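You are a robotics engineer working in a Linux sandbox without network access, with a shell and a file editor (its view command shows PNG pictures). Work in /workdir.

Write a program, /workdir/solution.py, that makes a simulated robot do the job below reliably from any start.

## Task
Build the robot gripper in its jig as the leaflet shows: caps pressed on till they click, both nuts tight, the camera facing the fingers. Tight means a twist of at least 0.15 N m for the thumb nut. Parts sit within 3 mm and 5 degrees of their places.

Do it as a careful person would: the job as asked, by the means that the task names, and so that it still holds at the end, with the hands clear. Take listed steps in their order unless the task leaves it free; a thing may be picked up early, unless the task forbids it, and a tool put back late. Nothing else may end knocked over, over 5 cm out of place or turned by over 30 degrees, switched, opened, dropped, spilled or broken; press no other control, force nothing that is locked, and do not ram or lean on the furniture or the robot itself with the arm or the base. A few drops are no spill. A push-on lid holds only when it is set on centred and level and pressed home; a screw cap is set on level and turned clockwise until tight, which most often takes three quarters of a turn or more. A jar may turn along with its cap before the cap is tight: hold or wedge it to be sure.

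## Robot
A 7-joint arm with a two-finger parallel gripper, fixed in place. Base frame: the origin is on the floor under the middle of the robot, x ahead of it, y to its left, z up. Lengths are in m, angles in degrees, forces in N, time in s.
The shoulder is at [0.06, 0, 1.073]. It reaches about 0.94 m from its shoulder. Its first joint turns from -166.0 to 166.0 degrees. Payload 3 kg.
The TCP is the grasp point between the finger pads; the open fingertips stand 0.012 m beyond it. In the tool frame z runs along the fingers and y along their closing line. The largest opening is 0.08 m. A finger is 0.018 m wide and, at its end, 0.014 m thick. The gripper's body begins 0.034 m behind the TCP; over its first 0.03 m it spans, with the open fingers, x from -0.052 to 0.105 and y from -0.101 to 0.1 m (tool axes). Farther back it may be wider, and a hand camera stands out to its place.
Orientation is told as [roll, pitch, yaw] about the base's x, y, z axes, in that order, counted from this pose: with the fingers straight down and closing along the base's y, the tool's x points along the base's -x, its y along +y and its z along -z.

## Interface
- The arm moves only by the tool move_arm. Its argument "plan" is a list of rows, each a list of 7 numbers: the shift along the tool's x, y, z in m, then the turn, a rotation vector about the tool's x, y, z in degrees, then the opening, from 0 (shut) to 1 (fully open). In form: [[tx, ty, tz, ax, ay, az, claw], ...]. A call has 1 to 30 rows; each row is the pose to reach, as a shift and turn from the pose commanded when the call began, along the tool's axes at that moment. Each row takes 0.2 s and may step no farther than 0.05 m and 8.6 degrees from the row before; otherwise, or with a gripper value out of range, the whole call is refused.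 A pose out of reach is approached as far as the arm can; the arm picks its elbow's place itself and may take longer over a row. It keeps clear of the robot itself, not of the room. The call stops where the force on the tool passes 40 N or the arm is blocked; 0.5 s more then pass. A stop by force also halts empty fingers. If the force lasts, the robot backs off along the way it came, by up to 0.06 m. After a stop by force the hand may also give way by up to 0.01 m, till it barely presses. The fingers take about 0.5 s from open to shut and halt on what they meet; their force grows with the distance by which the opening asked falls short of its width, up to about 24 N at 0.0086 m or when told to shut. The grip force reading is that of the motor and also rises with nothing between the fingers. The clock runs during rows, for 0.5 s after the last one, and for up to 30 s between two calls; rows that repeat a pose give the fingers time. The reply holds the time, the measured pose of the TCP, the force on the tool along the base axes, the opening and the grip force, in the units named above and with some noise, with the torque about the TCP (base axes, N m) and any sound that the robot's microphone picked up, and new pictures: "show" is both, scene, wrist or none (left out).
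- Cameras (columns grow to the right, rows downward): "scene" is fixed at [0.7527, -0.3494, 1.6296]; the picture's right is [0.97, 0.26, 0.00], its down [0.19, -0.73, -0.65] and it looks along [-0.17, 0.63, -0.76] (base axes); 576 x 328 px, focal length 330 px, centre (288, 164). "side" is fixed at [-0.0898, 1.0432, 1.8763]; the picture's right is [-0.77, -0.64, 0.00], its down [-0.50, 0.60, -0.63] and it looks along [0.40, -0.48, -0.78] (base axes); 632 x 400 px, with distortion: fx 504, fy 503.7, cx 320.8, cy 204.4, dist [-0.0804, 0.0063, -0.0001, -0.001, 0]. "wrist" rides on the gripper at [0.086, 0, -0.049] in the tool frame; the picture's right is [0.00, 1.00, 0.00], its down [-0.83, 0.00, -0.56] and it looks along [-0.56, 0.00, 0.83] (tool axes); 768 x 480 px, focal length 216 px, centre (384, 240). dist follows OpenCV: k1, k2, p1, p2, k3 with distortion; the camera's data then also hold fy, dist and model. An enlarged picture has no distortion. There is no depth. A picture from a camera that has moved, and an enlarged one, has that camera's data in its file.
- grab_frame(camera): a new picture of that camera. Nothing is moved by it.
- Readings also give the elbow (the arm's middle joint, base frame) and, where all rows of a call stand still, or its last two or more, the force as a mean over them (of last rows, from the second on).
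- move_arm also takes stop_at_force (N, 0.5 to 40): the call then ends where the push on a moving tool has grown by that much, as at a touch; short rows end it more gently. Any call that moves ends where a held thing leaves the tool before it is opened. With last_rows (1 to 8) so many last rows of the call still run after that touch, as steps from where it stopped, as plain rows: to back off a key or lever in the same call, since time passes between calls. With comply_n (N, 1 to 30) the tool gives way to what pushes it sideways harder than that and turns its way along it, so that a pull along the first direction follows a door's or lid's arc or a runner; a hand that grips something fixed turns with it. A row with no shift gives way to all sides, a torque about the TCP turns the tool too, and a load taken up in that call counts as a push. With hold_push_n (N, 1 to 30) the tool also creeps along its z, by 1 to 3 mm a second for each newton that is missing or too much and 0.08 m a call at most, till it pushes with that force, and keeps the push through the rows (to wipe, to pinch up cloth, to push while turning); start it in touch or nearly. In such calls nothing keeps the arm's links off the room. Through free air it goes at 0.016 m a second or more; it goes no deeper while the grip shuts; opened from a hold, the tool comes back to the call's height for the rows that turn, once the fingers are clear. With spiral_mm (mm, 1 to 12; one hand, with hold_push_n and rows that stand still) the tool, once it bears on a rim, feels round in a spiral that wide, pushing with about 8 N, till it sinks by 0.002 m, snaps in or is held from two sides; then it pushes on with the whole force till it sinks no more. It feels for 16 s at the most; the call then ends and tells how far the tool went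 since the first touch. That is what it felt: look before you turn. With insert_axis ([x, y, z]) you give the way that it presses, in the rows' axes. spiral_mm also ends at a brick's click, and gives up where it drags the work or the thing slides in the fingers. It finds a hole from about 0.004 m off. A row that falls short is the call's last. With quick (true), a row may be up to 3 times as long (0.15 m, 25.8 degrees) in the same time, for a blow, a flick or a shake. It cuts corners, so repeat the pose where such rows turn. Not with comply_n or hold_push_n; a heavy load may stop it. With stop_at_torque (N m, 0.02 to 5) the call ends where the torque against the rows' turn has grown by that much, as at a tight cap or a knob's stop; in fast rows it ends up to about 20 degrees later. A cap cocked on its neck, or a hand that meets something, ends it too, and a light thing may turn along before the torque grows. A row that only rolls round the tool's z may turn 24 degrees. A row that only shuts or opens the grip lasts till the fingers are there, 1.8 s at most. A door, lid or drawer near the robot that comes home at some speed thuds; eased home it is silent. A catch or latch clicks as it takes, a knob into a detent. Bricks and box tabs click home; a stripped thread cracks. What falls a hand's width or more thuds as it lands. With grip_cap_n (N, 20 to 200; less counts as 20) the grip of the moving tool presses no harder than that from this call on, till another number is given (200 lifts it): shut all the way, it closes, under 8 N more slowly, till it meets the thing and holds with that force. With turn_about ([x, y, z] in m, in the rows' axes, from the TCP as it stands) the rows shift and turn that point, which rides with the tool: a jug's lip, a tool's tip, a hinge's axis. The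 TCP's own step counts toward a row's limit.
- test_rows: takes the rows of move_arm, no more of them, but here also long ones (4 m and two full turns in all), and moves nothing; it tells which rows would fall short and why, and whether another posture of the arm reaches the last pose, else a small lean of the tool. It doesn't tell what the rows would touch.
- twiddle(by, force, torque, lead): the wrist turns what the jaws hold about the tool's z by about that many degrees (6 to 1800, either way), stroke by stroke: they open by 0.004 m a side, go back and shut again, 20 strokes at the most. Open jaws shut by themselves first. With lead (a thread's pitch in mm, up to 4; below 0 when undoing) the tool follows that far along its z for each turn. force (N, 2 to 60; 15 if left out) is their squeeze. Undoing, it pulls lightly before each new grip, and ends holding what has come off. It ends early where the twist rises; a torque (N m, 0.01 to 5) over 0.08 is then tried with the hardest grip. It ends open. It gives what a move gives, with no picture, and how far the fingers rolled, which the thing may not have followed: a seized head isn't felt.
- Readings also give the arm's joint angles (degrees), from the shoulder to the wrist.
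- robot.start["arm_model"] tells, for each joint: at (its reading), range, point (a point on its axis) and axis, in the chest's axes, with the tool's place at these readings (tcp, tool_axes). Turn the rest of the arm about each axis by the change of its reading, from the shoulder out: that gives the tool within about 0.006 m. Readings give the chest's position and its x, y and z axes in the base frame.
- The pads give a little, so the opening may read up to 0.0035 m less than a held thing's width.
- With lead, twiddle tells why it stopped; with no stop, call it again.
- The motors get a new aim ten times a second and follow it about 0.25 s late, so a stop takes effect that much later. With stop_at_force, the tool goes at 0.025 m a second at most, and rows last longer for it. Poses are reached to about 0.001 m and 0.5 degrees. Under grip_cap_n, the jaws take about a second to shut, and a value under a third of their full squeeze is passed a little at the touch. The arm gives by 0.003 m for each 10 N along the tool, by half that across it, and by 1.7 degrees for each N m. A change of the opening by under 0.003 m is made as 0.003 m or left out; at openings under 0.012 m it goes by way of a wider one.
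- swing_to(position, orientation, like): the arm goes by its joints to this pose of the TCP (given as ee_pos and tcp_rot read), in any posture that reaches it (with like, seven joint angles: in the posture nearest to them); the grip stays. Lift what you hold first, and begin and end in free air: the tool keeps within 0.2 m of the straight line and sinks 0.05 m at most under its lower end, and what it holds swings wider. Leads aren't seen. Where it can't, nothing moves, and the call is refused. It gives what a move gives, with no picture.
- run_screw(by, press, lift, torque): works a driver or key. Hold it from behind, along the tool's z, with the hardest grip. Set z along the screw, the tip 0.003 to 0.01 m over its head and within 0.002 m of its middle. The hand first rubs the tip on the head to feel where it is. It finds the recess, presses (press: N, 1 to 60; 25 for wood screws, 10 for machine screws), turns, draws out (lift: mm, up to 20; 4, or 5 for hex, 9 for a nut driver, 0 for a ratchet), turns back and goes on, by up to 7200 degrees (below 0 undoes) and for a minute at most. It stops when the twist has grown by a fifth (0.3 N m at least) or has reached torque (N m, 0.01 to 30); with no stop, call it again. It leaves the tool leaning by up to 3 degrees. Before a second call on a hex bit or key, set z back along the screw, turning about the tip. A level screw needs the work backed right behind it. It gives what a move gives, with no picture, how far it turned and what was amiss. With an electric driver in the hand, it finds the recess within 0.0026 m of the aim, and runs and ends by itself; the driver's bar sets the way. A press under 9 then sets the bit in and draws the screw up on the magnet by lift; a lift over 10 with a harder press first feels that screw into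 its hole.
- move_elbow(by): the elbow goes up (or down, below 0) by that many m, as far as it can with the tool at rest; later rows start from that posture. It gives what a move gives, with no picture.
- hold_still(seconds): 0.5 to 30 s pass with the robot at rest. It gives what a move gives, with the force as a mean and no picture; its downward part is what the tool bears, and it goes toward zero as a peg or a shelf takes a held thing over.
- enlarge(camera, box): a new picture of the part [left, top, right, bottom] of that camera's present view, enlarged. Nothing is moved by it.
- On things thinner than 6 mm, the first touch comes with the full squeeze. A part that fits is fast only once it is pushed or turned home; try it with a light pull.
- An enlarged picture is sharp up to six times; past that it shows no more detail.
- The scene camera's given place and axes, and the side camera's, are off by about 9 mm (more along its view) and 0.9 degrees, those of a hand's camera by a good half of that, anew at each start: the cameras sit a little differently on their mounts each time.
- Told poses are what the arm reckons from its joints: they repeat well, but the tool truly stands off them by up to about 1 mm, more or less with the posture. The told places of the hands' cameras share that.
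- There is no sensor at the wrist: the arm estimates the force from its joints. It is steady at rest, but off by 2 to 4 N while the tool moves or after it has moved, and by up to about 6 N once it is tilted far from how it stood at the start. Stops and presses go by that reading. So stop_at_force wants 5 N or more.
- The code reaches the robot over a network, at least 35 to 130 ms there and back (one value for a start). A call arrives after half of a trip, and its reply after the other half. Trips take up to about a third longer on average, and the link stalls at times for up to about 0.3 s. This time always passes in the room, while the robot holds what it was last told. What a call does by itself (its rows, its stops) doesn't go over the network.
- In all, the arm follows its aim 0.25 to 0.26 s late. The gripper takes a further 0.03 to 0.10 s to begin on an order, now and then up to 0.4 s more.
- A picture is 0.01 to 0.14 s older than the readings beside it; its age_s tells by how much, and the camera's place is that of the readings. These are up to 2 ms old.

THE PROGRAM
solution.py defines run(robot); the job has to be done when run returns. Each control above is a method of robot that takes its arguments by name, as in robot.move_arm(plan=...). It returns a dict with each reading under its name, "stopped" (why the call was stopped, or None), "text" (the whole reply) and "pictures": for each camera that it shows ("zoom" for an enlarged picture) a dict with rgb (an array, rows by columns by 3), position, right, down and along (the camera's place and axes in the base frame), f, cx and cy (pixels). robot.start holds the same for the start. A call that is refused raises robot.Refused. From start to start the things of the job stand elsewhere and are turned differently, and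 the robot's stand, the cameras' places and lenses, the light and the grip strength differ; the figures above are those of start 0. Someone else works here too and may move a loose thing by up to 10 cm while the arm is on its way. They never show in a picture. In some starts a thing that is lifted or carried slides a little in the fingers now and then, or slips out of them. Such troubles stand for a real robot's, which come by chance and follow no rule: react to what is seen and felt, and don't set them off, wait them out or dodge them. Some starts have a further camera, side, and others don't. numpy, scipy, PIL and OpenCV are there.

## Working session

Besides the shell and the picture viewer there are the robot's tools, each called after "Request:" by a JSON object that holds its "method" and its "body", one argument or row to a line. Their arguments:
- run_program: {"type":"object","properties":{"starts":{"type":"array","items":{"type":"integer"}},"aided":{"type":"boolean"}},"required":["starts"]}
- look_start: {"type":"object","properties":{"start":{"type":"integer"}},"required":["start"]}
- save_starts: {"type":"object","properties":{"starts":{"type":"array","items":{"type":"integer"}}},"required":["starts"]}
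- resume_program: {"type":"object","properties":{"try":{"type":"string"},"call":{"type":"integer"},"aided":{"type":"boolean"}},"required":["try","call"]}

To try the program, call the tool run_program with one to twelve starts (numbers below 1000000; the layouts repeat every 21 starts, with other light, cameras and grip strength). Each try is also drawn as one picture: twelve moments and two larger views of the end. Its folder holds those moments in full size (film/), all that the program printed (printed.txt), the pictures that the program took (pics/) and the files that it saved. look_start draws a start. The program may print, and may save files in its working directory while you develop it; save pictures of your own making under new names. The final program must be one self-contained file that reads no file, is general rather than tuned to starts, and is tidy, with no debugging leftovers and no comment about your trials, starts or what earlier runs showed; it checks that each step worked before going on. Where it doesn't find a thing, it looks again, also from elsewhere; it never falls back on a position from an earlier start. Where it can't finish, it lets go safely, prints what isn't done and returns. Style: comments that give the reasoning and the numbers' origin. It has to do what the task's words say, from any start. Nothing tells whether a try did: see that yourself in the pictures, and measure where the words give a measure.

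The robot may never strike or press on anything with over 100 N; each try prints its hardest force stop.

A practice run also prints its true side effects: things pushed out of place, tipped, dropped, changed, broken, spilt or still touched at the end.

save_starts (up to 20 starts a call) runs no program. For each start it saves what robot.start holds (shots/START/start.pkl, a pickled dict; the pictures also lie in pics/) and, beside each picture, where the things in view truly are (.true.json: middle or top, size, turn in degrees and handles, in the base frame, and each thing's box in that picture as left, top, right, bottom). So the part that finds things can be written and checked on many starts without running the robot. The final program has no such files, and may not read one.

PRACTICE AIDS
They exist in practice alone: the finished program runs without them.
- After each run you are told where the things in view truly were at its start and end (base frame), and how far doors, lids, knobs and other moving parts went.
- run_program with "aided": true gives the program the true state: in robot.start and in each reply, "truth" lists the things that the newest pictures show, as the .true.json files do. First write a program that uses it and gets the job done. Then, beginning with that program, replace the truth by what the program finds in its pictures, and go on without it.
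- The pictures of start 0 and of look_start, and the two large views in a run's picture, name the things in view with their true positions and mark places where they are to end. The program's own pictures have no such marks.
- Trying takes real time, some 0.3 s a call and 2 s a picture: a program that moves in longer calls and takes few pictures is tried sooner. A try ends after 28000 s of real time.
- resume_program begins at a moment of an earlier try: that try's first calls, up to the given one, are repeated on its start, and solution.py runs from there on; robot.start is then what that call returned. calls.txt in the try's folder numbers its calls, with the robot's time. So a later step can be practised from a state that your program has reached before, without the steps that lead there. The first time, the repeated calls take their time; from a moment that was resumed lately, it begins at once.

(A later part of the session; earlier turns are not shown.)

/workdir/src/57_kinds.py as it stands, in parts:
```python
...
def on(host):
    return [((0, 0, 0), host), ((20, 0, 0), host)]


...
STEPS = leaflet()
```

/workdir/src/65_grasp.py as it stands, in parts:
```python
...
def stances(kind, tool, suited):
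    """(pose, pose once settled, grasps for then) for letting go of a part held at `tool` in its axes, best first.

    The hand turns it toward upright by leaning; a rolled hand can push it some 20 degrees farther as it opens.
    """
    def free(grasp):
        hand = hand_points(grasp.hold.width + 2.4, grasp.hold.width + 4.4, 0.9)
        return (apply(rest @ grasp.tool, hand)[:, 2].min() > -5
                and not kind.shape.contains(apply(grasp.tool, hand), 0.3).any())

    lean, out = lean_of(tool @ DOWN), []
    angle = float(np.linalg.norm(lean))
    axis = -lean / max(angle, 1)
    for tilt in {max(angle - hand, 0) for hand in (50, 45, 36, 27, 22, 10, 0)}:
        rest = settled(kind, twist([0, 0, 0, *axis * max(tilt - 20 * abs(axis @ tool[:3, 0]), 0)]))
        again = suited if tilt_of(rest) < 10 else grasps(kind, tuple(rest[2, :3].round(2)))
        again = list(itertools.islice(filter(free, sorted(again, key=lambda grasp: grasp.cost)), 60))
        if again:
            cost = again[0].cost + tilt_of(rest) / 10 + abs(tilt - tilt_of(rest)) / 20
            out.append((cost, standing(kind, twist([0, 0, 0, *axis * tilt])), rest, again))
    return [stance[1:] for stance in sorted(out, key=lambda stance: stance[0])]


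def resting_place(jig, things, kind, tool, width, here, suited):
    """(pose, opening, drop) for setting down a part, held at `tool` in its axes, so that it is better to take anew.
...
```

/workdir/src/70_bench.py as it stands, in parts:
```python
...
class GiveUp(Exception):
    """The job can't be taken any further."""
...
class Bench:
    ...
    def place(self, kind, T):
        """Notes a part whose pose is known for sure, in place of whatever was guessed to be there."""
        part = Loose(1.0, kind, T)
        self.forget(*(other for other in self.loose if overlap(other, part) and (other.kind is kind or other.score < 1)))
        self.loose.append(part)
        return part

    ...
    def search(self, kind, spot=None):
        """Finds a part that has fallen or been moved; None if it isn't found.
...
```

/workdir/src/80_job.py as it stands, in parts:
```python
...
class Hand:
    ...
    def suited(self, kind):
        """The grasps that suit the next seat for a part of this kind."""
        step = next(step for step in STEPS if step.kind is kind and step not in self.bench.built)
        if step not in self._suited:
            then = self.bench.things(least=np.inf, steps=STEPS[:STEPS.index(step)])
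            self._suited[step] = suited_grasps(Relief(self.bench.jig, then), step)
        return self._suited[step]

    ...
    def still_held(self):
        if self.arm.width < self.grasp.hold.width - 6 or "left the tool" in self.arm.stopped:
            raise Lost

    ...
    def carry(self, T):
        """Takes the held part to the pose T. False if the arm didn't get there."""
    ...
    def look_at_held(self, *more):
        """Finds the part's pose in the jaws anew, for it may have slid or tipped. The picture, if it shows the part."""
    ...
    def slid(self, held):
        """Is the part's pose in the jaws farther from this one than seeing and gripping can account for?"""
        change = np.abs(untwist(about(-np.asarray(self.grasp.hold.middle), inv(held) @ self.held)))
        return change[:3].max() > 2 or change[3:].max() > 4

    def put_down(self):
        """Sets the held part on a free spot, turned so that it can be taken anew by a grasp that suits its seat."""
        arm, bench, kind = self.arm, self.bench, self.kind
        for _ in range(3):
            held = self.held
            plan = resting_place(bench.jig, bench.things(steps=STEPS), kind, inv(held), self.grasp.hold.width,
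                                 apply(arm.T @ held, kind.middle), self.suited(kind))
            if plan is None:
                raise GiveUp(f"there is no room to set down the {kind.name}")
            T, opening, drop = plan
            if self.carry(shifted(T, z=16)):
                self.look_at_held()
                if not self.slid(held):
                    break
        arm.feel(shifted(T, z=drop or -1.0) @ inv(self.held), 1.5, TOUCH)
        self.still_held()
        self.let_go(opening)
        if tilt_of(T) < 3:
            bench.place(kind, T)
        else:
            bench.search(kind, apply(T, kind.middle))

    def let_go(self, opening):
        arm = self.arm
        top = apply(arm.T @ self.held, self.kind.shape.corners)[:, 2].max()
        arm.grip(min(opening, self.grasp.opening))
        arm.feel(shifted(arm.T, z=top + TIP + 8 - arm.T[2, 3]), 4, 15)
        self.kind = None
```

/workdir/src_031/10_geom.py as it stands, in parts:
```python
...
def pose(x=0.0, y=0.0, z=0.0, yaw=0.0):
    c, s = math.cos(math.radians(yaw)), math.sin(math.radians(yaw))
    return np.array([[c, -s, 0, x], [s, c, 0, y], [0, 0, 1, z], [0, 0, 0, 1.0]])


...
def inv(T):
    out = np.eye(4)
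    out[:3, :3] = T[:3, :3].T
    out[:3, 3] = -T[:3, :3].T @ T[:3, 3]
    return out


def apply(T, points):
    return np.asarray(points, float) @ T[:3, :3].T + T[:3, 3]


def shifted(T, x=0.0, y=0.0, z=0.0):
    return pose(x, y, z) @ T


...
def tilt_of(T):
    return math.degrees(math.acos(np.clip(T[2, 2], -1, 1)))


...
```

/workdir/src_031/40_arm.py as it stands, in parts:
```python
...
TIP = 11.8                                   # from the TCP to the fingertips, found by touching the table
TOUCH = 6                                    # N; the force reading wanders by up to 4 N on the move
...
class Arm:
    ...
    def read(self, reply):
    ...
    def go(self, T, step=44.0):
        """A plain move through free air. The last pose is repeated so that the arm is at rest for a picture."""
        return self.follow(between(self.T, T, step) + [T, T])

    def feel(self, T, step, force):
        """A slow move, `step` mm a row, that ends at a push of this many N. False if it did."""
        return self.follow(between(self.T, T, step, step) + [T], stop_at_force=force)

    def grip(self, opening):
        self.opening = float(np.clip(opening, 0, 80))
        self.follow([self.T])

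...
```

```bash
cd /workdir && cat src/70_bench.py
```

```text
# ---------------------------------------------------------------- knowing the bench

TABLE = 735.0                                # a first guess; the calibration measures it
SURE = 0.55                                  # a sighting that scores less may be a shadow or another part
FOUND = 0.62                                 # a close fit has a support of 0.7 or more if right, about 0.4 if wrong
Loose = collections.namedtuple("Loose", "score kind T")      # a part seen from close by scores 1


class GiveUp(Exception):
    """The job can't be taken any further."""


def overlap(a, b):
    """Do two sightings claim the same piece of the table?"""
    plans = [cv2.convexHull(apply(part.T, part.kind.shape.corners)[:, :2].astype(np.float32)) for part in (a, b)]
    return cv2.intersectConvexConvex(*plans)[0] > 0.25 * min(cv2.contourArea(plan) for plan in plans)


def around(point, radius):
    return level(rect(-radius, radius, -radius, radius), 0) + point


def overhead(place, yaw, pitch=8.0, lean=0.0):
    """A tool pose at this place and yaw, or as near as the arm's reach allows; it may lean outward by up to `lean`."""
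    out = azimuth(place)
    T = tool_pose(*place, out + np.clip(wrap(yaw - out - 45) + 45, -90, 180), pitch)
    turn = np.clip(overreach(T) / 3, 0, lean) * heading(out - 90)        # each degree gains about 3 mm
    return drawn_in(about(place, twist([0, 0, 0, *turn, 0])) @ T)


def middle_of(part):
    return apply(part.T, part.kind.middle)


class Bench:
    """What stands where, and the looking that keeps this up to date."""

    def __init__(self, arm):
        self.arm, self.jig, self.fixtures, self.loose, self.built = arm, None, [], [], []

    def things(self, without=None, least=0.0, steps=None):
        """(shape, pose) of everything known, with the gripper built as far as it is, or as far as `steps`."""
        return ([(JIG, self.jig)] + self.fixtures
                + [(step.kind.shape, self.jig @ step.seat) for step in (self.built if steps is None else steps)]
                + [(part.kind.shape, part.T) for part in self.loose if part is not without and part.score >= least])

    def needed(self):
        return list(dict.fromkeys(step.kind for step in STEPS if step not in self.built))

    def lacks(self, kind):
        """Are fewer parts of this kind known for sure than are still to be fitted?"""
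        return (sum(part.kind is kind and part.score > SURE for part in self.loose)
                < sum(step.kind is kind and step not in self.built for step in STEPS))

    def stands(self, part):
        return tilt_of(part.T) < 3 and abs(part.T[2, 3] - self.jig[2, 3]) < 2.5

    def forget(self, *parts):
        self.loose = [other for other in self.loose if not any(other is part for part in parts)]

    def place(self, kind, T):
        """Notes a part whose pose is known for sure, in place of whatever was guessed to be there."""
        part = Loose(1.0, kind, T)
        self.forget(*(other for other in self.loose if overlap(other, part) and (other.kind is kind or other.score < 1)))
        self.loose.append(part)
        return part

    def travel(self, T, opening=None, load=None):
        """Takes the tool over everything known to T, or to as low above it as is safe. False if it was stopped.

        load: points of the held part in the tool's axes. On the move the arm strays by up to half a row's length,
        so it leaves close quarters slowly, and its further rows are no longer than its clearance.
        """
        arm, relief = self.arm, Relief(self.jig, self.things(), 8)
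        widths = round(arm.width), round(arm.width if opening is None else opening)
        points = hand_points(min(widths), max(widths), 0.0)
        points = points if load is None else np.r_[points, load]
        start, end = (shifted(U, z=max(relief.arm_rise(U, points) + 12, 0)) for U in (arm.T, T))
        if load is not None:
            via = relief.route(start[:3, 3], end[:3, 3], min(np.linalg.norm(load[:, :2], axis=1).max(), 50))
            return arm.follow(between(arm.T, start, 6) + way(relief, start, end, points, 17, via))
        if start[2, 3] > arm.T[2, 3] + 5 and not arm.follow(between(arm.T, start, 6)):
            return False
        arm.opening = arm.opening if opening is None else opening
        return arm.follow(way(relief, start, end, points, 40))

    def set_up(self):
        """Finds the jig, and uses it to find out how the hand's camera really sits."""
        arm = self.arm
        arm.go(shifted(arm.T, z=max(0.0, TABLE + 300 - arm.T[2, 3])))
        scene = told_pose(arm.robot.start["pictures"]["scene"])      # that camera looks at the place of work
        aim = scene[:3, 3] + scene[:3, 2] * (TABLE - scene[2, 3]) / scene[2, 2]
        radius, close = np.clip(np.linalg.norm(aim[:2] - SHOULDER[:2]) - 20, 400, 700), None
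        for turn in (0, -20, 20, -45, 45, -80, 80):
            way_out = azimuth(aim) + turn
            arm.go(tool_pose(*(SHOULDER[:2] + radius * heading(way_out)), TABLE + 300, way_out, 8))
            if close is None:
                arm.grip(30)
                close = arm.look(apply(arm.T, box(-12, 12, -32, 32, -10, 14)))
                arm.mount = find_jaws(close, arm.mount)
                arm.grip(80)
            jig = find_jig(arm.look(), TABLE)
            if jig is not None and self.calibrate(pose(*jig[:2, 3], TABLE, yaw_of(jig)), close):
                return
        raise GiveUp("the jig wasn't found")

    def calibrate(self, jig, close):
        arm, views, middle = self.arm, [], apply(jig, (0, 20, 135))
        for yaw in azimuth(middle) + np.array([-80, 5, 90, 170]):
            arm.go(tool_pose(*(middle[:2] + 10 * heading(yaw)), middle[2], yaw))
            views.append(arm.look(apply(jig, JIG.corners)))
        arm.go(shifted(arm.T, z=165))
        mount, jig, support = calibrate(arm.mount, jig, views, close)
        if support > 0.6:
            arm.mount, self.jig = mount, jig
        return self.jig is not None

    def find_fixtures(self):
        """The leaflet, the poster, the spool and the stand: the hand must miss them, and their colours mislead."""
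        arm, pictures, missing = self.arm, [], list(FIXTURES)
        for stands in ((200, -200), (380, 0, -380)):
            for x in stands:
                arm.go(overhead(apply(self.jig, (x, 0, 330)), yaw_of(self.jig) + 90, -25))
                pictures.append(arm.look())
            for fixture in list(missing):
                shape, near, swing = fixture
                T = find_fixture(pictures, shape, self.jig @ pose(*near), swing)
                if T is not None:
                    self.fixtures.append((shape, T))
                    missing.remove(fixture)
            if not missing:
                break

    def survey(self, turn=0.0, spot=None):
        """Pictures from above: one of what is round a spot, or else eight of the whole bench."""
        if spot is not None:
            foot = np.r_[spot[:2], self.jig[2, 3]]
            self.travel(overhead(foot + (0, 0, 240), azimuth(foot) + 30 + turn), 80)
            yield self.arm.look(around(foot, 170))
            return
        for x in (-420, -140, 140, 420):
            self.travel(overhead(apply(self.jig, (x, 35, 340)), yaw_of(self.jig) + 90 + turn), 80)
            for near, far in ((-205, 70), (-10, 265)):
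                yield self.arm.look(apply(self.jig, level(rect(x - 190, x + 190, near, far), 0)))

    def review(self, picture):
        """Brings the list of the parts that stand on the table up to date with what a picture shows."""
        def in_view(part):
            points = apply(inv(picture.camera) @ part.T, part.kind.shape.points[::8])
            hidden = [shape.hides(inv(T)[:3, 3], apply(inv(T), points), 0)
                      for shape, T in picture.blockers(self.things(part))]
            return picture.inside(picture.pixels(points), 4).all() and np.any(hidden, axis=0).mean() < 0.2

        def rated(score, kind, T):           # a part that is still where it was keeps its better score
            there = [part.score for part in due if part.kind is kind and np.abs(part.T - T).max() < 4
                     and abs(wrap(yaw_of(part.T) - yaw_of(T), kind.period or 1)) < 8]
            return Loose(max([score] + there) if score > 0.25 else score, kind, T)

        due = [part for part in self.loose if self.stands(part) and in_view(part)]
        self.forget(*due)
        for least in (SURE, 0.3):            # the sure ones first: they may hide others, or be taken for them
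            found = [rated(*found) for found in find_parts(picture, self.jig, self.things(), self.needed())]
            for part in sorted(found, key=lambda part: -part.score):
                if part.score > least and not any(overlap(part, other) for other in self.loose):
                    self.loose.append(part)

    def refit(self, part, picture, guesses):
        """A loose part as its edges in a close picture place it; None, and it is forgotten, if they don't."""
        self.forget(part)
        kind, view, fits = part.kind, inv(picture.camera), []
        blockers = picture.blockers(self.things())
        spread = [2, 2, 0.6, 0, 0, 4 * bool(kind.period)] if self.stands(part) else [2, 2, 0.7, 1.5, 1.5, 3]
        for T in guesses:
            middle = apply(T, kind.middle)
            fit = Fit([(picture, kind.shape, lambda x: view @ about(middle, twist(x)) @ T, blockers)], spread,
                      (3, 2, 1.2, 0.7, 0.45))
            fits.append((fit.share, fit.support, about(middle, twist(fit.x)) @ T))
        _, support, T = max(fits, key=lambda fit: fit[0])
        return self.place(kind, T) if support > FOUND else None

    def confirm(self, part):
        """A loose part as it lies now, seen from close by: someone may have moved it. None if it isn't found."""
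        kind, middle = part.kind, middle_of(part)
        picture = self.arm.look(np.r_[around(middle, 50), apply(part.T, kind.shape.corners)])
        self.review(picture)
        rivals = [other for other in self.loose if overlap(other, part) and (other.kind is kind or other.score < SURE)]
        self.forget(*rivals)
        guesses = [part.T] + [other.T for other in rivals if other.kind is kind and other is not part]
        if self.stands(part):
            guesses += [T @ pose(yaw=yaw) for T in guesses for yaw in kind.twins]
        found = self.refit(part, picture, guesses)
        if not found:                        # what the picture made of it may be a part that has been knocked over
            self.forget(*(other for other in self.loose if other.kind is kind and other.score < SURE))
        return found

    def inspect(self, kind, point, guesses=(), least=SURE):
        """A part that lies any way up near this point, from three close pictures; None if there is none."""
        pictures, known = [], self.things(least=least)
        relief = Relief(self.jig, known)
        top = point + (0, 0, relief.rise(pose(*point), skin(-40, 40, -40, 40, 0, 4)) + kind.shape.corners[:, 2].max())
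        for turn in (-65, 45, 155):          # the part may lie on top of anything there
            self.travel(overhead(np.maximum(point + (0, 0, 85), top + (0, 0, 35)), azimuth(point) + turn, 0, 20), 80)
            pictures.append(self.arm.look(around(point, kind.radius + 25)))
        support, T = find_pose(pictures, relief, known, kind, point, guesses)
        if support < (FOUND if guesses or kind.period else 0.78):        # a small round shape fits many things a little
            return None
        if kind is PAD and T[2, 2] < 0:      # a pad is the same both ways up
            T = T @ about((0, 0, 10), twist([0, 0, 0, 180, 0, 0]))
        return self.place(kind, T)

    def search(self, kind, spot=None):
        """Finds a part that has fallen or been moved; None if it isn't found.

        It looks round a spot and over the whole bench, from three sides; the last time also at what was taken for
        other parts.
        """
        duds = []
        for (turn, least), area in itertools.product(((0, SURE), (75, SURE), (-75, 1.0)),
                                                     [None] if spot is None else [spot, None]):
            known = self.things(least=least)
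            relief, tried = Relief(self.jig, known), []
            leads = [(doubt + (0 if spot is None else min(np.linalg.norm((point - spot)[:2]) / 150, 1.5))
                      + sum(np.linalg.norm(point - dud) < 20 for dud in duds), point)
                     for picture in self.survey(turn, area) for doubt, point in find_leads(picture, relief, known, kind)]
            for _, point in sorted(leads, key=lambda lead: lead[0]):
                if len(tried) < 2 and all(np.linalg.norm(point - other) > 25 for other in tried):
                    tried.append(point)
                    part = self.inspect(kind, point, least=least)
                    if part:
                        return part
            duds += tried
        return None

    def measure(self, picture, others):
        """The poses of the jig (None) and the built parts as the arm must reckon them from where it now stands.

        The arm errs by up to 1 mm with its posture, and each part has some 0.5 mm of play in its seat.
        """
        view, focus = inv(picture.camera), apply(self.jig, (0, 0, 50))
        things = {None: (JIG, self.jig), **{step: (step.kind.shape, self.jig @ step.seat) for step in self.built}}

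        def placed(step, x):
            T = about(focus, twist(x[:6])) @ things[step][1]
            k = 6 + 3 * self.built.index(step) if step else 0
            return T @ pose(x[k], x[k + 1], 0, x[k + 2]) if step else T

        sights = [(picture, things[step][0], lambda x, step=step: view @ placed(step, x),
                   picture.blockers([thing for key, thing in things.items() if key is not step] + others))
                  for step in things]
        play = [value for step in self.built for value in (0.7, 0.7, 1.5 * bool(step.kind.period))]
        fit = Fit(sights, [0.8, 0.8, 0.6, 0.1, 0.1, 0.2] + play, (3.5, 2.5, 1.8, 1.2, 0.7, 0.45))
        return {step: placed(step, fit.x) for step in things}


def seat_among(step, seen):
    """A step's seat, given where its hosts were seen."""
    ends = [apply(seen[host] @ (inv(host.seat) if host else np.eye(4)) @ step.seat, point) for point, host in step.hosts]
    nominal = seen[None] @ step.seat
    (x, y, _), (dx, dy, _) = apply(inv(nominal), ends[0]), nominal[:3, :3].T @ (ends[1] - ends[0])
    due = step.hosts[1][0]
    return nominal @ pose(x, y, 0, math.degrees(math.atan2(dy, dx) - math.atan2(due[1], due[0])))
```

```bash
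cd /workdir && cat src/85_build.py && cat src/40_arm.py
```

```text
# ---------------------------------------------------------------- building the gripper

def sits(kind, T, seat):
    """Is a part at pose T in its seat? The limits stay inside the task's 3 mm and 5 degrees."""
    off = inv(seat) @ T
    if np.linalg.norm(apply(off, kind.middle) - kind.middle) > 2.5:
        return False
    if not kind.period:                      # a pin or stud keeps it straight; a picture tells its tilt only roughly
        return tilt_of(off) < 10
    return tilt_of(off) < 4.5 and abs(wrap(yaw_of(off), kind.period)) < 4.5


class Builder(Hand):
    """Fetches each part in the leaflet's order, sets it in its seat and checks it."""

    def build(self):
        bench = self.bench
        bench.set_up()
        bench.find_fixtures()
        for picture in bench.survey():
            bench.review(picture)
        for step in STEPS:
            self.do(step)

    def do(self, step):
        bench, self.doubt = self.bench, 0.0
        for attempt in range(16):
            part = (attempt < 6 and self.shut_in()) or self.next_part(step)
            try:
                if not self.pick(part):
                    self.doubt += 1.0
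                elif part.kind is not step.kind or self.grasp.turn is None or not self.insert(step):
                    self.put_down()
                elif self.check(step):
                    bench.built.append(step)
                    bench.forget(*(other for other in bench.loose if other.kind not in bench.needed()))
                    return
            except Lost:
                self.recover()
        raise GiveUp(f"the {step.name} couldn't be fitted")

    def shut_in(self):
        """A part that is to be moved now, since the growing gripper would leave no room to take it in its turn."""
        bench = self.bench
        for part in bench.loose:
            if part.score > SURE and np.linalg.norm(middle_of(part) - bench.jig[:3, 3]) < 280:
                before = STEPS[:max(k for k, step in enumerate(STEPS) if step.kind is part.kind)]
                now, then = (self.choose(part, bench.things(least=np.inf, steps=steps)) for steps in (None, before))
                if not then or now and then.cost > max(now.cost + 2, 7) + self.doubt:
                    first = self.first_for(part)
                    if first:
                        return first
        return None

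    def next_part(self, step):
        """The nearest part for a step that can be got at, or else a part that lies in the way of one."""
        bench, seat = self.bench, (self.bench.jig @ step.seat)[:3, 3]
        for last in (False, True):
            parts = sorted((part for part in bench.loose if part.kind is step.kind),
                           key=lambda part: (part.score < SURE, np.linalg.norm(middle_of(part) - seat)))
            first = next(filter(self.choose, parts), None) or next(filter(None, map(self.first_for, parts)), None)
            if first:
                return first
            bench.forget(*parts)
            if last or not bench.search(step.kind):
                raise GiveUp(f"no {step.kind.name} " + ("can be got hold of" if parts else "was found"))

    def insert(self, step):
        """True once the held part is in its seat and let go; False if it is still held and has to be taken anew."""
        arm, bench, kind, grasp = self.arm, self.bench, self.kind, self.grasp
        planned, relief = bench.jig @ step.seat @ grasp.turn, Relief(bench.jig, bench.things())
        for attempt in range(4):
            picture = self.carry(shifted(planned, z=step.entry + 18)) and self.look_at_held(
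                apply(planned, kind.shape.corners), around(apply(planned, grasp.hold.middle), 25))
            tool = inv(self.held) if self.slid(inv(grasp.tool)) else grasp.tool
            room = roomiest(relief, planned @ tool, grasp.hold.width, step.slide + 1)
            if not picture or not room or tilt_of(planned @ tool @ DOWN) > (7 if step.catch else 12):
                return False
            seen = bench.measure(picture, [(kind.shape, arm.T @ self.held)])
            seat = seat_among(step, seen) @ grasp.turn
            if self.lower(step, seat, max(room[2], step.catch), attempt > 0):
                break
            arm.feel(shifted(seat, z=step.entry + 6) @ inv(self.held), 3, 15)
            self.still_held()
        else:
            return False
        if kind is CAP:
            self.press(seat, room[1])
        elif kind is NUT:
            self.tighten(seat, room[1])
        else:
            if kind is PAD:
                self.centre(seen[None] @ step.seat)
            self.let_go(room[1])
        arm.go(shifted(arm.T, z=apply(seat, grasp.hold.middle)[2] + 58 - arm.T[2, 3]), 10)
        return True

    def lower(self, step, seat, gap, feel_round):
        """Lowers the held part to `gap` mm over its seat. False if it stands on something higher up."""
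        arm, home = self.arm, seat @ inv(self.held)
        for height, stride, force in ((step.entry + 9, 2, TOUCH), (step.entry + 2.5, 2, TOUCH), (gap - 1, 1.2, 8)):
            arm.feel(shifted(home, z=height), stride, force)
            self.still_held()
        if feel_round and arm.T[2, 3] - home[2, 3] > gap + 2.5:
            arm.follow([arm.T] * 3, hold_push_n=8, spiral_mm=3)
            self.still_held()
        return arm.T[2, 3] - home[2, 3] < gap + 2.5

    def centre(self, place):
        """Draws a finger, which has some 3 degrees of play on its pins, to its place by the pad that is now in it."""
        off = place[:3, 3] - (self.arm.T @ self.held)[:3, 3]
        if np.linalg.norm(off[:2]) > 1.2:
            self.arm.feel(shifted(self.arm.T, *off[:2]), 1, 8)

    def upright_over(self, seat, height):
        """The tool's pose on a seat's axis with the fingertips so high over it, turned as it is now."""
        return tool_pose(*seat[:2, 3], seat[2, 3] + height + TIP, yaw_of(self.arm.T @ DOWN))

    def press(self, seat, opening):
        """Presses a cap on till it clicks, which takes about 20 N; if it doesn't, again with the shut fingertips."""
        arm = self.arm
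        arm.sounds.clear()
        arm.feel(shifted(arm.T, z=-10), 0.7, 26)
        self.let_go(opening)
        for force in (28, 34):
            if any(word in sound for sound in arm.sounds for word in ("snap", "click")):
                break
            arm.grip(0)
            arm.feel(self.upright_over(seat, 0), 0.8, force)
            arm.go(self.upright_over(seat, 20), 4)

    def tighten(self, seat, opening):
        """Screws a nut down its six turns of 0.8 mm, until it has twice stood a twist well over the 0.15 N m asked."""
        arm, hold = self.arm, self.grasp.hold
        arm.grip(opening)
        arm.feel(self.upright_over(seat, hold.middle[2] - hold.depth + 5), 1, TOUCH)
        arm.grip(0)
        arm.feel(shifted(arm.T, z=-1.5), 1, TOUCH)
        wound, stood = arm.last_joint, 0
        for _ in range(8):                   # a call makes about three turns
            arm.read(self.arm.robot.twiddle(by=1800, force=60, torque=0.25, lead=0.8))
            stood = stood + 1 if "torque asked for" in arm.stopped else 0
            if stood == 2:
                break
        self.kind, arm.opening = None, arm.width
        clear = shifted(arm.T, z=25)
        arm.follow([shifted(arm.T, z=z) for z in range(5, 26, 5)]
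                   + [clear @ pose(yaw=yaw) for yaw in np.linspace(0, wound - arm.last_joint, 16)])      # unwinds
        if stood < 2:
            raise GiveUp("a nut can't be made tight")

    def check(self, step):
        """Looks whether a part sits in its seat. If it doesn't, it is noted where it lies, as a loose part."""
        arm, bench, kind = self.arm, self.bench, step.kind
        nominal = bench.jig @ step.seat
        picture = arm.look(np.r_[apply(nominal, kind.shape.corners), around(apply(nominal, kind.middle), 40)])
        seat = seat_among(step, bench.measure(picture, [(kind.shape, nominal)]))
        view, middle = inv(picture.camera), apply(seat, kind.middle)
        sights = [(picture, kind.shape, lambda x: view @ about(middle, twist(x)) @ seat, picture.blockers(bench.things()))]
        fit = max((Fit(sights, [1, 1, 4, 2, 2, 3 * bool(kind.period)], start=[0, 0, z, 0, 0, 0]) for z in range(0, 13, 3)),
                  key=lambda fit: fit.count)
        T = about(middle, twist(fit.x)) @ seat
        if fit.support > FOUND and sits(kind, T, seat):
            return True
        part = bench.inspect(kind, middle, [seat, T])
        if part and sits(kind, part.T, seat):
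            bench.forget(part)
            return True
        if not part and fit.support > 0.45 and sits(kind, T, seat):      # faint, but where it was felt to go home
            return True
        if not part:
            bench.search(kind, middle)
        return False

    def withdraw(self):
        """Leaves the bench with empty jaws, well above the work."""
        arm = self.arm
        if self.kind:
            try:
                self.put_down()
            except (GiveUp, Lost):
                arm.feel(shifted(arm.T, z=TABLE - arm.T[2, 3]), 4, TOUCH)
                arm.grip(arm.width + 8)
        arm.go(shifted(arm.T, z=max(TABLE + 320 - arm.T[2, 3], 0)), 15)


def run(robot):
    builder = Builder(robot)
    try:
        builder.build()
    except (GiveUp, robot.Refused) as reason:
        print("Stopped:", reason)
    builder.withdraw()
    left = [step.name for step in STEPS if step not in builder.bench.built]
    print("Not done: " + ", ".join(left) if left else "The gripper is built.")
# ---------------------------------------------------------------- the arm and its camera

DOWN = np.diag([-1.0, 1, -1, 1])             # fingers straight down, the camera on the -x side
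SHOULDER = np.array([60.0, 0, 1073])
TIP = 11.8                                   # from the TCP to the fingertips, found by touching the table
TOUCH = 6                                    # N; the force reading wanders by up to 4 N on the move


def tool_pose(x, y, z, yaw, pitch=0.0):
    """With a positive pitch the camera's side of the hand is raised."""
    return pose(x, y, z, yaw) @ twist([0, 0, 0, 0, pitch, 0]) @ DOWN


def azimuth(point):
    return math.degrees(math.atan2(point[1] - SHOULDER[1], point[0] - SHOULDER[0]))


def unpack(T):
    """A tool pose as place, lean (a level rotation vector) and yaw counted from the way out from the shoulder.

    The last joint has its dead sector near -135 degrees, so the yaw runs from there and no blend crosses it.
    """
    lean = lean_of(T @ DOWN)
    yaw = yaw_of(twist([0, 0, 0, *-lean]) @ T @ DOWN) - azimuth(T[:3, 3])
    return np.r_[T[:3, 3], lean[:2], wrap(yaw - 45) + 45]


def pack(v):
    return twist([*v[:5], 0]) @ pose(yaw=v[5] + azimuth(v)) @ DOWN


def between(A, B, step=44.0, turn=7.5, via=()):
    """Poses from A to B, at most `step` mm and about `turn` degrees apart, over the points `via` of the ground plan."""
    a, b = unpack(A), unpack(B)
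    plan = np.array([a[:2], *via, b[:2]])
    along = np.r_[0, np.cumsum(np.linalg.norm(np.diff(plan, axis=0), axis=1) + 1e-6)]
    angle = np.linalg.norm(b[3:5] - a[3:5]) + abs(b[5] + azimuth(b) - a[5] - azimuth(a))
    n = max(1, math.ceil(math.hypot(along[-1], b[2] - a[2]) / step), math.ceil(angle / turn))
    path = np.linspace(a, b, n + 1)
    path[:, :2] = np.transpose([np.interp(np.linspace(0, along[-1], n + 1), along, axis) for axis in plan.T])
    return [pack(v) for v in path[1:]]


def told_pose(data):
    T = np.eye(4)
    u, _, vt = np.linalg.svd(np.stack([data["right"], data["down"], data["along"]], 1))
    T[:3, :3], T[:3, 3] = u @ vt, 1000 * np.asarray(data["position"])
    return T


class Arm:
    """Moves the tool to poses in the base frame and takes pictures with the hand's camera."""

    def __init__(self, robot):
        self.robot, self.sounds = robot, []
        self.read(robot.start)
        self.opening = min(self.width, 80.0)
        self.lens = robot.start["pictures"]["wrist"]
        self.told_mount = inv(self.T) @ told_pose(self.lens)
        self.mount = self.told_mount

    def read(self, reply):
        self.T = np.eye(4)
        self.T[:3, :3] = Rotation.from_euler("xyz", reply["tcp_rot"], degrees=True).as_matrix() @ DOWN[:3, :3]
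        self.T[:3, 3] = 1000 * np.asarray(reply["ee_pos"])
        self.width, self.last_joint = 1000 * reply["width"], reply["joint angles"][6]
        self.stopped = reply.get("stopped") or ""
        if reply.get("heard"):
            self.sounds.append(str(reply["heard"]))

    def follow(self, poses, **options):
        """Goes through these poses. False if the arm was stopped or fell short.

        Rows count from the measured pose, which takes out the arm's standing error.
        """
        poses = list(poses)
        while poses:
            rows, last = [], self.T
            while poses and len(rows) < 22:              # 22 rows turn by less than half a turn
                step = untwist(inv(last) @ poses[0])
                pieces = math.ceil(max(np.linalg.norm(step[:3]) / 47, np.linalg.norm(step[3:]) / 8))   # a row's limits
                last = last @ twist(step / pieces) if pieces > 1 else poses.pop(0)
                row = untwist(inv(self.T) @ last)
                rows.append([float(v) for v in (*(row[:3] / 1000), *row[3:], self.opening / 80)])
            self.read(self.robot.move_arm(plan=rows, **options))
            miss = untwist(inv(self.T) @ last)
            if self.stopped or np.linalg.norm(miss[:3]) > 10 or np.linalg.norm(miss[3:]) > 5:
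                return False
        return True

    def go(self, T, step=44.0):
        """A plain move through free air. The last pose is repeated so that the arm is at rest for a picture."""
        return self.follow(between(self.T, T, step) + [T, T])

    def feel(self, T, step, force):
        """A slow move, `step` mm a row, that ends at a push of this many N. False if it did."""
        return self.follow(between(self.T, T, step, step) + [T], stop_at_force=force)

    def grip(self, opening):
        self.opening = float(np.clip(opening, 0, 80))
        self.follow([self.T])

    def look(self, points=None):
        """A picture that is enlarged as far as it can be with all these points in it."""
        whole = Picture(self.lens, self.T, self.mount, self.width)
        low, high = np.zeros(2), whole.size
        if points is not None:
            uv = np.clip(whole.project(points), low, high)
            low, high = uv.min(0), uv.max(0)
        half = whole.size / 2 * np.clip(((high - low) / whole.size).max(), 1 / 6, 1)    # sharp up to six times
        middle = np.clip((low + high) / 2, half, whole.size - half)
        reply = self.robot.enlarge(camera="wrist", box=[float(v) for v in (*(middle - half), *(middle + half))])
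        return Picture(reply["pictures"]["zoom"], self.T, self.mount, self.width)
```

```bash
cd /workdir && cat src/60_plan.py src/57_kinds.py && cat t21.py
```

```text
# ---------------------------------------------------------------- planning holds and ways

# The forearm's end, in the tool's axes if the shoulder lies toward x: its joint is 88 mm off the tool's axis, and
# its housing is some 110 mm thick and stands out by 130 mm to the side.
FOREARM = np.concatenate([level(ring(0, 0, r, 120, -96)[:65], z)
                          for r, z in ((110, -157), (155, -157), (185, -207), (155, -257))])


class Relief:
    """The height of whatever stands on the bench, grown sideways by margin, in cells of half a millimetre."""

    def __init__(self, jig, things, margin=0.0):
        self.jig, self.to_cells = jig, np.diag([2.0, 2, 1, 1]) @ pose(*(100 - BENCH.min(0))) @ inv(jig)
        self.heights = np.zeros((2 * (np.ptp(BENCH, axis=0) + 200)).astype(int)[::-1], np.float32)
        self.heights[:max(0, round(2 * (95 - margin)))] = -200          # before the table's edge there is air
        solids = [apply(self.to_cells @ T, solid) for shape, T in things for solid in shape.solids]
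        for solid in sorted(solids, key=lambda solid: solid[:, 2].max()):
            outline, top = cv2.convexHull((16 * solid[:, :2]).astype(np.int32)), float(solid[:, 2].max())
            cv2.fillConvexPoly(self.heights, outline, top, shift=4)
            if margin:
                cv2.polylines(self.heights, [outline], True, top, round(4 * margin), shift=4)

    def depths(self, T, points):
        """How deep each of these points, at pose T, is under the relief."""
        cells = apply(self.to_cells @ T, points)
        index = np.clip(np.rint(cells[..., :2]).astype(int), 0, np.array(self.heights.shape[::-1]) - 1)
        return self.heights[index[..., 1], index[..., 0]] - cells[..., 2]

    def rise(self, T, points):
        """How far these points, at pose T, have to be raised to be clear of everything (below 0: they are)."""
        return float(self.depths(T, points).max())

    def arm_rise(self, T, points):
        """The same for points of the hand, together with the forearm, which comes low when the hand leans."""
        if tilt_of(T @ DOWN) < 15:
            return self.rise(T, points)
        x, y, _ = apply(inv(T), SHOULDER)
        return max(self.rise(T, points), self.rise(T @ pose(yaw=math.degrees(math.atan2(y, x))), FOREARM))

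    def route(self, start, end, radius):
        """Points of the ground plan over which a load of this radius can be carried low.

        Should it slip, it then falls only a little way and on the open table, not into the jig or over the edge.
        """
        heights = np.maximum(self.heights[::20, ::20], 0)
        index = np.arange(heights.size).reshape(heights.shape)
        plan = 10.0 * np.argwhere(index >= 0)[:, ::-1] + BENCH.min(0) - 100
        spots = apply(self.jig, level(plan, 0))
        lift = np.maximum(swell(heights, radius / 10), swell(heights, 9) - 46)      # the body is 46 mm over the tips
        on_jig = ((plan > PLATE.min(0) - 20) & (plan < PLATE.max(0) + 20)).all(1)
        beyond = np.maximum(BENCH[0, 1] + 50 - plan[:, 1], np.linalg.norm(spots[:, :2] - SHOULDER[:2], axis=1) - 740)
        cost = 1 + lift.ravel() / 15 + 6 * on_jig + np.maximum(beyond, 0) / 4
        a, b = (np.concatenate([part.ravel() for part in parts]) for parts in (
            (index[:-1], index[:, :-1], index[:-1, :-1], index[:-1, 1:]),
            (index[1:], index[:, 1:], index[1:, 1:], index[1:, :-1])))
        graph = coo_matrix(((cost[a] + cost[b]) * np.linalg.norm(plan[a] - plan[b], axis=1), (a, b)), (cost.size,) * 2)
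        first, last = (np.linalg.norm(spots[:, :2] - point[:2], axis=1).argmin() for point in (start, end))
        onward, path = csgraph.dijkstra(graph, False, last, True)[1], [first]
        while path[-1] != last:
            path.append(onward[path[-1]])
        return [spots[path[k:k + 5], :2].mean(0) for k in range(len(path) - 4)]


def skin(x0, x1, y0, y1, z, spacing, filled=True):
    """Points on a level rectangle, or only on its rim."""
    axes = [np.linspace(a, b, math.ceil((b - a) / spacing) + 1) for a, b in ((x0, x1), (y0, y1))]
    grid = np.stack(np.meshgrid(*axes), -1).reshape(-1, 2)
    return level(grid if filled else grid[np.isin(grid[:, 0], (x0, x1)) | np.isin(grid[:, 1], (y0, y1))], z)


@functools.lru_cache(maxsize=256)
def hand_points(narrowest, widest, margin):
    """Points of what the hand sweeps between two openings, in the tool's axes, grown sideways by margin.

    Felt against the jig's posts, a finger is 14.7 mm thick over its last 15 mm and then swells by 0.57 mm a mm.
    """
    points = []
    for height in (0, 3, 7, 11, 15, 18, 21, 24, 27, 30, 34, 38):
        half, thick = 8.8 + 0.04 * height + margin, 14.7 + 0.57 * max(height - 15, 0) + margin
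        finger = skin(-half, half, narrowest / 2, widest / 2 + thick, TIP + 0.7 - height, 2.5, height == 0)
        points += [finger, finger * (1, -1, 1)]
    m = 2 + margin
    points += [skin(-22 - m, 22 + m, -102 - m, 102 + m, -32, 3.3),             # body
               skin(-33 - m, 33 + m, -104 - m, 104 + m, -43, 4, False),
               skin(-55 - m, 105 + m, -104 - m, 104 + m, -75, 12, False),
               skin(-52 - m, -20, -22 - m, 22 + m, -38, 4),                    # cable box
               skin(20, 68, -16 - m, 16 + m, -46, 4), skin(66 - m, 105 + m, -16 - m, 16 + m, -31, 4)]      # camera
    points += [level(ring(0, 0, 65 + m), z) for z in (-110, -150, -200)]       # wrist
    return np.concatenate(points)


def overreach(T):
    """By how much a pose lies beyond the arm's reach, with 10 mm kept in hand.

    The arm's links span 0.719 m to the wrist, which is 0.207 m behind the TCP and 0.088 m to the side.
    """
    flange = T[:3, 3] - 207 * T[:3, 2] - SHOULDER
    along = flange @ T[:3, 2]
    return math.hypot(along, math.sqrt(max(flange @ flange - along ** 2, 0)) - 88) - 709


def in_reach(T):
    return overreach(T) < 0 and -98 < unpack(T)[5] < 188     # the last joint ends at about -105 and 195 degrees


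def drawn_in(T):
    """The pose T, moved toward the shoulder if it is out of reach."""
    for _ in range(3):
        T = shifted(T, *-max(overreach(T), 0) * heading(azimuth(T[:3, 3])))
    return T


def way(relief, start, end, points, clearance, via=None):
    """Poses from start to end: straight up, across with this clearance under these points of the tool, and down.

    Over the points `via` it follows the relief closely; a straight way doesn't go down and up again.
    """
    path = [start] + between(start, end, clearance / 3, 2.5, via or ())
    if len(path) < 4:                        # hardly a move: the relief's own margin covers it
        return between(start, end, clearance / 2) + [end] * 2
    along = np.r_[0, np.cumsum([max(np.linalg.norm(b[:2, 3] - a[:2, 3]), 4) for a, b in zip(path, path[1:])])]
    for _ in range(3):                       # what is drawn in to be within reach may then need another height
        need = np.array([T[2, 3] + relief.arm_rise(T, points) + clearance for T in path])
        need[[0, -1]] = np.maximum(need[[0, -1]], (start[2, 3], end[2, 3]))
        z = (need - np.maximum(np.abs(along[:, None] - along) - clearance, 0)).max(1)    # rises early, at 45 degrees
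        if not via:
            z = np.minimum(np.maximum.accumulate(z), np.maximum.accumulate(z[::-1])[::-1])
        path = [shifted(T, z=height - T[2, 3]) for T, height in zip(path, z)]
        if max(map(overreach, path)) < 3:
            break
        path = [drawn_in(T) for T in path]
    up, down = between(start, path[0], clearance), between(path[-1], end, clearance / 2)
    # The arm follows a quarter of a second late; a repeated pose keeps it from cutting a corner.
    return up + path[::3] + path[-1:] * 2 + down + [end] * 2


# ---------------------------------------------------------------- the parts and the leaflet's steps

# A hold: its middle in the part's axes, how far the fingertips go past that, the ways along which the jaws can
# close, the width between them, how much worse it is than the part's best hold, and how far aside the jaws may be.
Hold = collections.namedtuple("Hold", "middle depth closings width cost leeway", defaults=(0, 3))


def across(*angles):
    return tuple((*heading(angle + flip), 0.0) for angle in angles for flip in (0, 180))


ALONG_X, ALONG_Y, ALONG_Z, ANY_WAY = across(0), across(90), ((0, 0, 1), (0, 0, -1)), across(*range(0, 180, 10))


class Kind:
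    """A sort of part: its shape, the colour to find it by, the turn after which it is the same, and its holds.

    twins: turns after which it looks nearly the same, and which only a close picture tells apart.
    """

    def __init__(self, name, shape, colour, period, holds, twins=()):
        self.name, self.shape, self.colour, self.period, self.twins = name, shape, colour, period, twins
        self.holds = [Hold(*hold) for hold in holds]
        plan = paint((300, 300), lambda points: points[:, :2] + 150, (0, 0, 1e4), shape, np.eye(4))
        rows, columns = np.nonzero((np.array(["", *shape.colours]) == colour)[plan])
        height = np.mean([c[2] for c, shade in zip(shape.centres, shape.colours) if shade == colour])
        self.middle = np.array([columns.mean() - 150, rows.mean() - 150, height])     # of what has that colour
        self.area, self.radius = len(rows), np.linalg.norm(shape.corners - self.middle, axis=1).max()
        lattice = np.mgrid[-90:91:2, -90:111:2, 1:60:2].reshape(3, -1).T
        inside = lattice[shape.contains(lattice)]
        self.centroid = inside.mean(0)
        self.body = np.r_[shape.corners, shape.points[::6], inside[(inside % 6 < 2).all(1)]]


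def link_kind(name, colour, tooth_angles=()):
    holds = [((0, 0, 15), 3.8, ANY_WAY, 14), ((36, 0, 5), 3.2, ALONG_Y, 14, 1), ((36, 0, 4.9), 6, ALONG_Z, 9.75, 3)]
    if not tooth_angles:
        holds.append(((LINK / 2, 0, 5), 3.2, ALONG_X, LINK + 14, 4))
    return Kind(name, link_shape(colour, tooth_angles), colour, 360, holds)


def finger_kind(colour, side):
    root, middle, tip = (5 * side, 21, 5), (14.6 * side, 50, 5), (21.5 * side, SLOT[1], 10)
    holds = [(root, 3.2, across(-13.2 * side), 16), (middle, 3.2, across(-22.5 * side), 16, 0.5),
             (tip, 4, ALONG_X, 15.8, 3), ((*tip[:2], 14), 2.6, ALONG_Y, 34, 3), (middle, 6, ALONG_Z, 10, 3)]
    return Kind(colour + " finger", finger_shape(colour, side), colour, 360, holds)


# The cheapest holds are those that leave the fingers room at the seat; the others serve for parts that have fallen.
FRAME = Kind("frame", frame_shape(), "black", 360,       # across two pins near its middle, or by its block
             [((0, 0, 32), 8, ALONG_X, 41), ((0, -55, 23), 6, ALONG_X, 31.2, 4),
              ((14, 17, 32), 8, across(103.2), 40, 3), ((-14, 17, 32), 8, across(76.8), 40, 3)])
SERVO = Kind("servo", servo_shape(), "black", 360,       # a stud stands beside its seat, so the first hold is offset
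             [((0, -9.5, 34), 3.5, ALONG_X, 39.6, 1, 0), ((0, 0, 34), 3.5, ALONG_X, 39.6),
              ((0, 0, 30), 8, ALONG_Y, 19.7), ((0, 0, 27.75), 5.5, ALONG_X, 51.6, 1)], [180])
PINION = Kind("pinion", pinion_shape(), "yellow", 90,
              [((0, 0, 14.5), 3.3, ANY_WAY, 16), ((0, 0, 4.3), 2.6, ANY_WAY, 27.2, 3)], [30, 60])
ORANGE_LINK = link_kind("orange gear link", "orange", range(50, 311, 20))
BLUE_LINK = link_kind("blue gear link", "blue", range(40, 321, 20))
GUIDE = link_kind("guide link", "green")
ORANGE_FINGER, BLUE_FINGER = finger_kind("orange", -1), finger_kind("blue", 1)
CAP = Kind("cap", cap_shape(), "black", 0, [((0, 0, 6), 3.8, ANY_WAY, 16)])
PAD = Kind("pad", pad_shape(), "red", 360,
           [((-5.6, 0, 15), 3.5, ALONG_X, 16.2), ((-10, 0, 15), 3.5, ALONG_Y, 31.9, 1),
            ((-5.6, 0, 11), 7, ALONG_X, 16.2, 2), ((-10, 0, 11), 4, ALONG_Y, 31.9, 3), ((0, 0, 13), 3, ALONG_Y, 18, 3)])
COVER = Kind("cover", cover_shape(), "black", 360,
             [((0, 17, 13), 4.8, ALONG_X, 25.6), ((0, 17, 13), 4.8, ALONG_Y, 17.7, 0.5)])
NUT = Kind("nut", nut_shape(), "yellow", 0, [((0, 0, 8.8), 4.2, ANY_WAY, 21.6)])
CAMERA = Kind("camera", camera_shape(), "teal", 360,
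              [((0, 0, 24), 7, ALONG_X, 29.9), ((0, 2.9, 24), 7, ALONG_Y, 23.8, 1.5)], [180])


class Step:
    """A part and its seat in the jig's axes.

    entry: how far above its seat it may first touch something. hosts: two of its points, each with the step whose
    part carries it (None: the jig). slide: how far above its seat it may be let go, being guided by then.
    catch: how far above its seat it stops until it is pressed or screwed down.
    """

    def __init__(self, name, kind, seat, entry, hosts, slide=0.0, catch=0.0):
        self.name, self.kind, self.seat, self.entry = name, kind, seat, entry
        self.hosts, self.slide, self.catch = hosts, slide, catch


def on(host):
    return [((0, 0, 0), host), ((20, 0, 0), host)]


def leaflet():
    """The steps in the leaflet's order. Its last step has the nuts and the camera: the nuts need the room first."""
    frame = Step("frame", FRAME, pose(z=31.4), 9.4, on(None), 3)
    servo = Step("servo", SERVO, frame.seat @ pose(8, -30, -18.2), 26.5, on(frame), 8)
    pinion = Step("pinion", PINION, servo.seat @ pose(10, 0, 40.3), 9.8, on(servo), 2)
    gears, guides, fingers, caps, pads = [], [], [], [], []
    for side, word, gear_kind, kind in ((1, "right", ORANGE_LINK, ORANGE_FINGER), (-1, "left", BLUE_LINK, BLUE_FINGER)):
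        gear, guide = (Step(f"{word} {name} link", link, pose(side * x, y, 52.8, 90 - side * (90 - LINK_ANGLE)), 27.6,
                            [((0, 0, 0), frame), ((LINK, 0, 0), None)], 3)
                       for name, link, (x, y) in (("gear", gear_kind, GEAR_PIVOT), ("guide", GUIDE, GUIDE_PIVOT)))
        finger = Step(f"{word} finger", kind, pose(*apply(gear.seat, (LINK, 0, 9.75))), 17.3,
                      [((0, 0, 0), gear), ((-8 * side, 34, 0), guide)], 3)
        gears, guides, fingers = gears + [gear], guides + [guide], fingers + [finger]
        caps += [Step(f"cap of the {link.name}", CAP, link.seat @ pose(LINK, 0, 20), 7, on(link), catch=1.7)
                 for link in (gear, guide)]
        pads += [Step(f"{word} pad", PAD, finger.seat @ pose(-side * SLOT[0], SLOT[1], 3.2, 90 - 90 * side), 13.9,
                      on(finger), 5)]
    cover = Step("cover", COVER, frame.seat @ pose(z=42), 17, on(frame), 2)
    nuts = [Step(f"{word} nut", NUT, cover.seat @ pose(side * STUD[0], STUD[1], 5.9), 11.1, on(frame), catch=5.4)
            for side, word in ((1, "right"), (-1, "left"))]
    camera = Step("camera", CAMERA, cover.seat @ pose(0, 17, 8), 11.9, on(cover))
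    return [frame, servo, pinion, *gears, *guides, *fingers, *caps, *pads, cover, *nuts, camera]


STEPS = leaflet()


"""plan-only: every kind in every resting attitude -> chain of regrasps until upright"""
from dev import *
import cv2
g=load('00','10','20','30','40','50','55','57','60','65','70'); globals().update({k:v for k,v in g.items() if not k.startswith('__')})
st=pickle.load(open(sorted(glob.glob('runs/030_start9/s*.pkl'))[int(sys.argv[1])],'rb'))
K={s.kind.name:s.kind for s in STEPS}; jig=st['jig']
def stable(kind):
    C=kind.shape.corners; h=ConvexHull(C); cm=kind.body[kind.shape.contains(kind.body,0.01)]
    lat=np.mgrid[-90:90:1.5,-90:110:1.5,.7:60:1.5].reshape(3,-1).T; cm=lat[kind.shape.contains(lat)].mean(0)
    out=[]
    for s,e in zip(h.simplices,h.equations):
        p=cm-(cm@e[:3]+e[3])*e[:3]; A=C[s]; b=np.linalg.lstsq(np.r_[A.T,np.ones((1,3))],np.r_[p,1],rcond=None)[0]
        if b.min()>-1e-6 and all(e[:3]@o<0.97 and not(kind.period<360 and abs(e[2]-o[2])<.15) for o in out): out.append(e[:3])
    return out
rng=np.random.default_rng(1)
for name in sys.argv[2:] or K:
    kind=K[name]; step=next(s for s in STEPS if s.kind is kind); before=STEPS[:STEPS.index(step)]
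    th=[(JIG,jig)]+[(FIXTURES[k][0],T) for k,T in st['fixtures']]+[(s.kind.shape,jig@s.seat) for s in before]
    suited=suited_grasps(Relief(jig,th),step)
    th+=[(K[n].shape,T) for s,n,T in st['loose'] if n!=name and not any(b.kind.name==n for b in before)]
    allth=th+[(s.kind.shape,jig@s.seat) for s in STEPS]; relief=Relief(jig,th)
    for n in stable(kind):
        R=np.eye(4); R[:3,:3]=Rotation.align_vectors([[0,0,-1]],[n])[0].as_matrix(); R=shifted(R,z=-apply(R,kind.shape.corners)[:,2].min())
        for trial in range(1):
            while 1:
                T=jig@pose(rng.uniform(-350,350),rng.uniform(-120,150),0,rng.uniform(0,360))@R
                if Relief(jig,th,10).rise(T,kind.body)<.5: break
            out=[]; t0=time.process_time()
            for it in range(5):
                gr=best_grasp(relief,kind,T,suited) if tilt_of(T)<25 else None
                if gr: out.append('OK'); break
                gr=best_grasp(relief,kind,T,grasps(kind,tuple(T[2,:3].round(2))))
                if not gr: out.append('NOGRASP'+(' drag' if drag_plan(jig,th,kind,T) else '')); break
                pl=resting_place(jig,allth,kind,gr.tool,gr.hold.width,apply(T,kind.middle),suited)
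                if not pl: out.append('lean %.0f NOPLACE'%tilt_of(gr.tool@DOWN)); break
                U=pl[0]; a=tilt_of(U); out.append('%s lean %.0f->%.0f d%.0f'%('h%d'%kind.holds.index(gr.hold) if gr.hold in kind.holds else 'pinch',tilt_of(gr.tool@DOWN),a,pl[2]))
                S,rest,_=next(x for x in stances(kind,gr.tool,suited) if abs(tilt_of(x[0])-a)<.01); T=U@inv(S)@rest
            print(name,'down',n.round(2),'tilt %.0f'%tilt_of(R),out,'%.0fs'%(time.process_time()-t0),flush=True)
```

```bash
cd /workdir && python - <<'EOF'
import re
p='src/80_job.py'; s=open(p).read()
a=s.index('    def put_down(self):')
s=s[:a]+'''    def put_down(self):
        """Sets the held part on a free spot, turned so that it can be taken anew by a grasp that suits its seat."""
        arm, bench, kind = self.arm, self.bench, self.kind
        things = bench.things(steps=STEPS)
        for attempt in range(6):
            held = self.held
            plan = attempt < 5 and resting_place(bench.jig, things, kind, inv(held), self.grasp.hold.width,
                                                 apply(arm.T @ held, kind.middle), self.suited(kind))
            if not plan:
                raise GiveUp(f"there is no room to set down the {kind.name}")
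            T, opening, drop = plan
            if not self.carry(shifted(T, z=16)):
                things.append((kind.shape, T))           # the arm was stopped on its way, so that spot counts as taken
                arm.go(shifted(arm.T, z=60), 10)
                continue
            self.look_at_held()
            if attempt > 1 or not self.slid(held):
                break
        arm.feel(shifted(T, z=drop or -1.0) @ inv(self.held), 1.5, TOUCH)
        self.still_held()
        self.let_go(opening, tip_over=tilt_of(T) > 20)
        if tilt_of(T) < 3:
            bench.place(kind, T)
        else:
            self.doubt += 0.5
            bench.search(kind, apply(T, kind.middle))

    def let_go(self, opening, tip_over=False):
        """Opens the jaws and draws them back. tip_over: the upper finger of a rolled hand first pushes the part on."""
        arm = self.arm
        top = apply(arm.T @ self.held, self.kind.shape.corners)[:, 2].max()
        arm.grip(min(opening, self.grasp.opening))
        if tip_over:
            arm.feel(shifted(arm.T, *-30 * arm.T[2, 1] * arm.T[:2, 1]) @ pose(z=-4), 1.5, 15)
        arm.feel(arm.T @ pose(z=(top + TIP + 8 - arm.T[2, 3]) / arm.T[2, 2]), 4, 15)
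        self.kind = None


'''
open(p,'w').write(s)
p='src/65_grasp.py'; s=open(p).read()
s=s.replace("some 20 degrees farther as it opens","some 30 degrees farther as it opens").replace("tilt - 20 * abs(axis","tilt - 30 * abs(axis")
open(p,'w').write(s)
EOF
timeout 550 python t21.py 7 "blue finger" "orange finger" 2>&1 | tail -20
```

```text
blue finger down [-0.   -0.09  1.  ] tilt 175 ['h2 lean 130->94 d0', 'h4 lean 90->80 d4', 'OK'] 12s
blue finger down [-0.98  0.21 -0.  ] tilt 90 ['h4 lean 90->63 d6', 'OK'] 10s
blue finger down [ 0.95 -0.31 -0.  ] tilt 90 ['h4 lean 90->80 d4', 'OK'] 10s
blue finger down [-0. -0. -1.] tilt 0 ['OK'] 0s
orange finger down [ 0.   -0.09  1.  ] tilt 175 ['h1 lean 130->80 d3', 'OK'] 2s
orange finger down [ 0.98  0.21 -0.  ] tilt 90 ['h4 lean 90->54 d0', 'OK'] 3s
orange finger down [-0.95 -0.31  0.  ] tilt 90 ['h4 lean 90->80 d4', 'OK'] 8s
orange finger down [-0. -0. -1.] tilt 0 ['OK'] 0s
```

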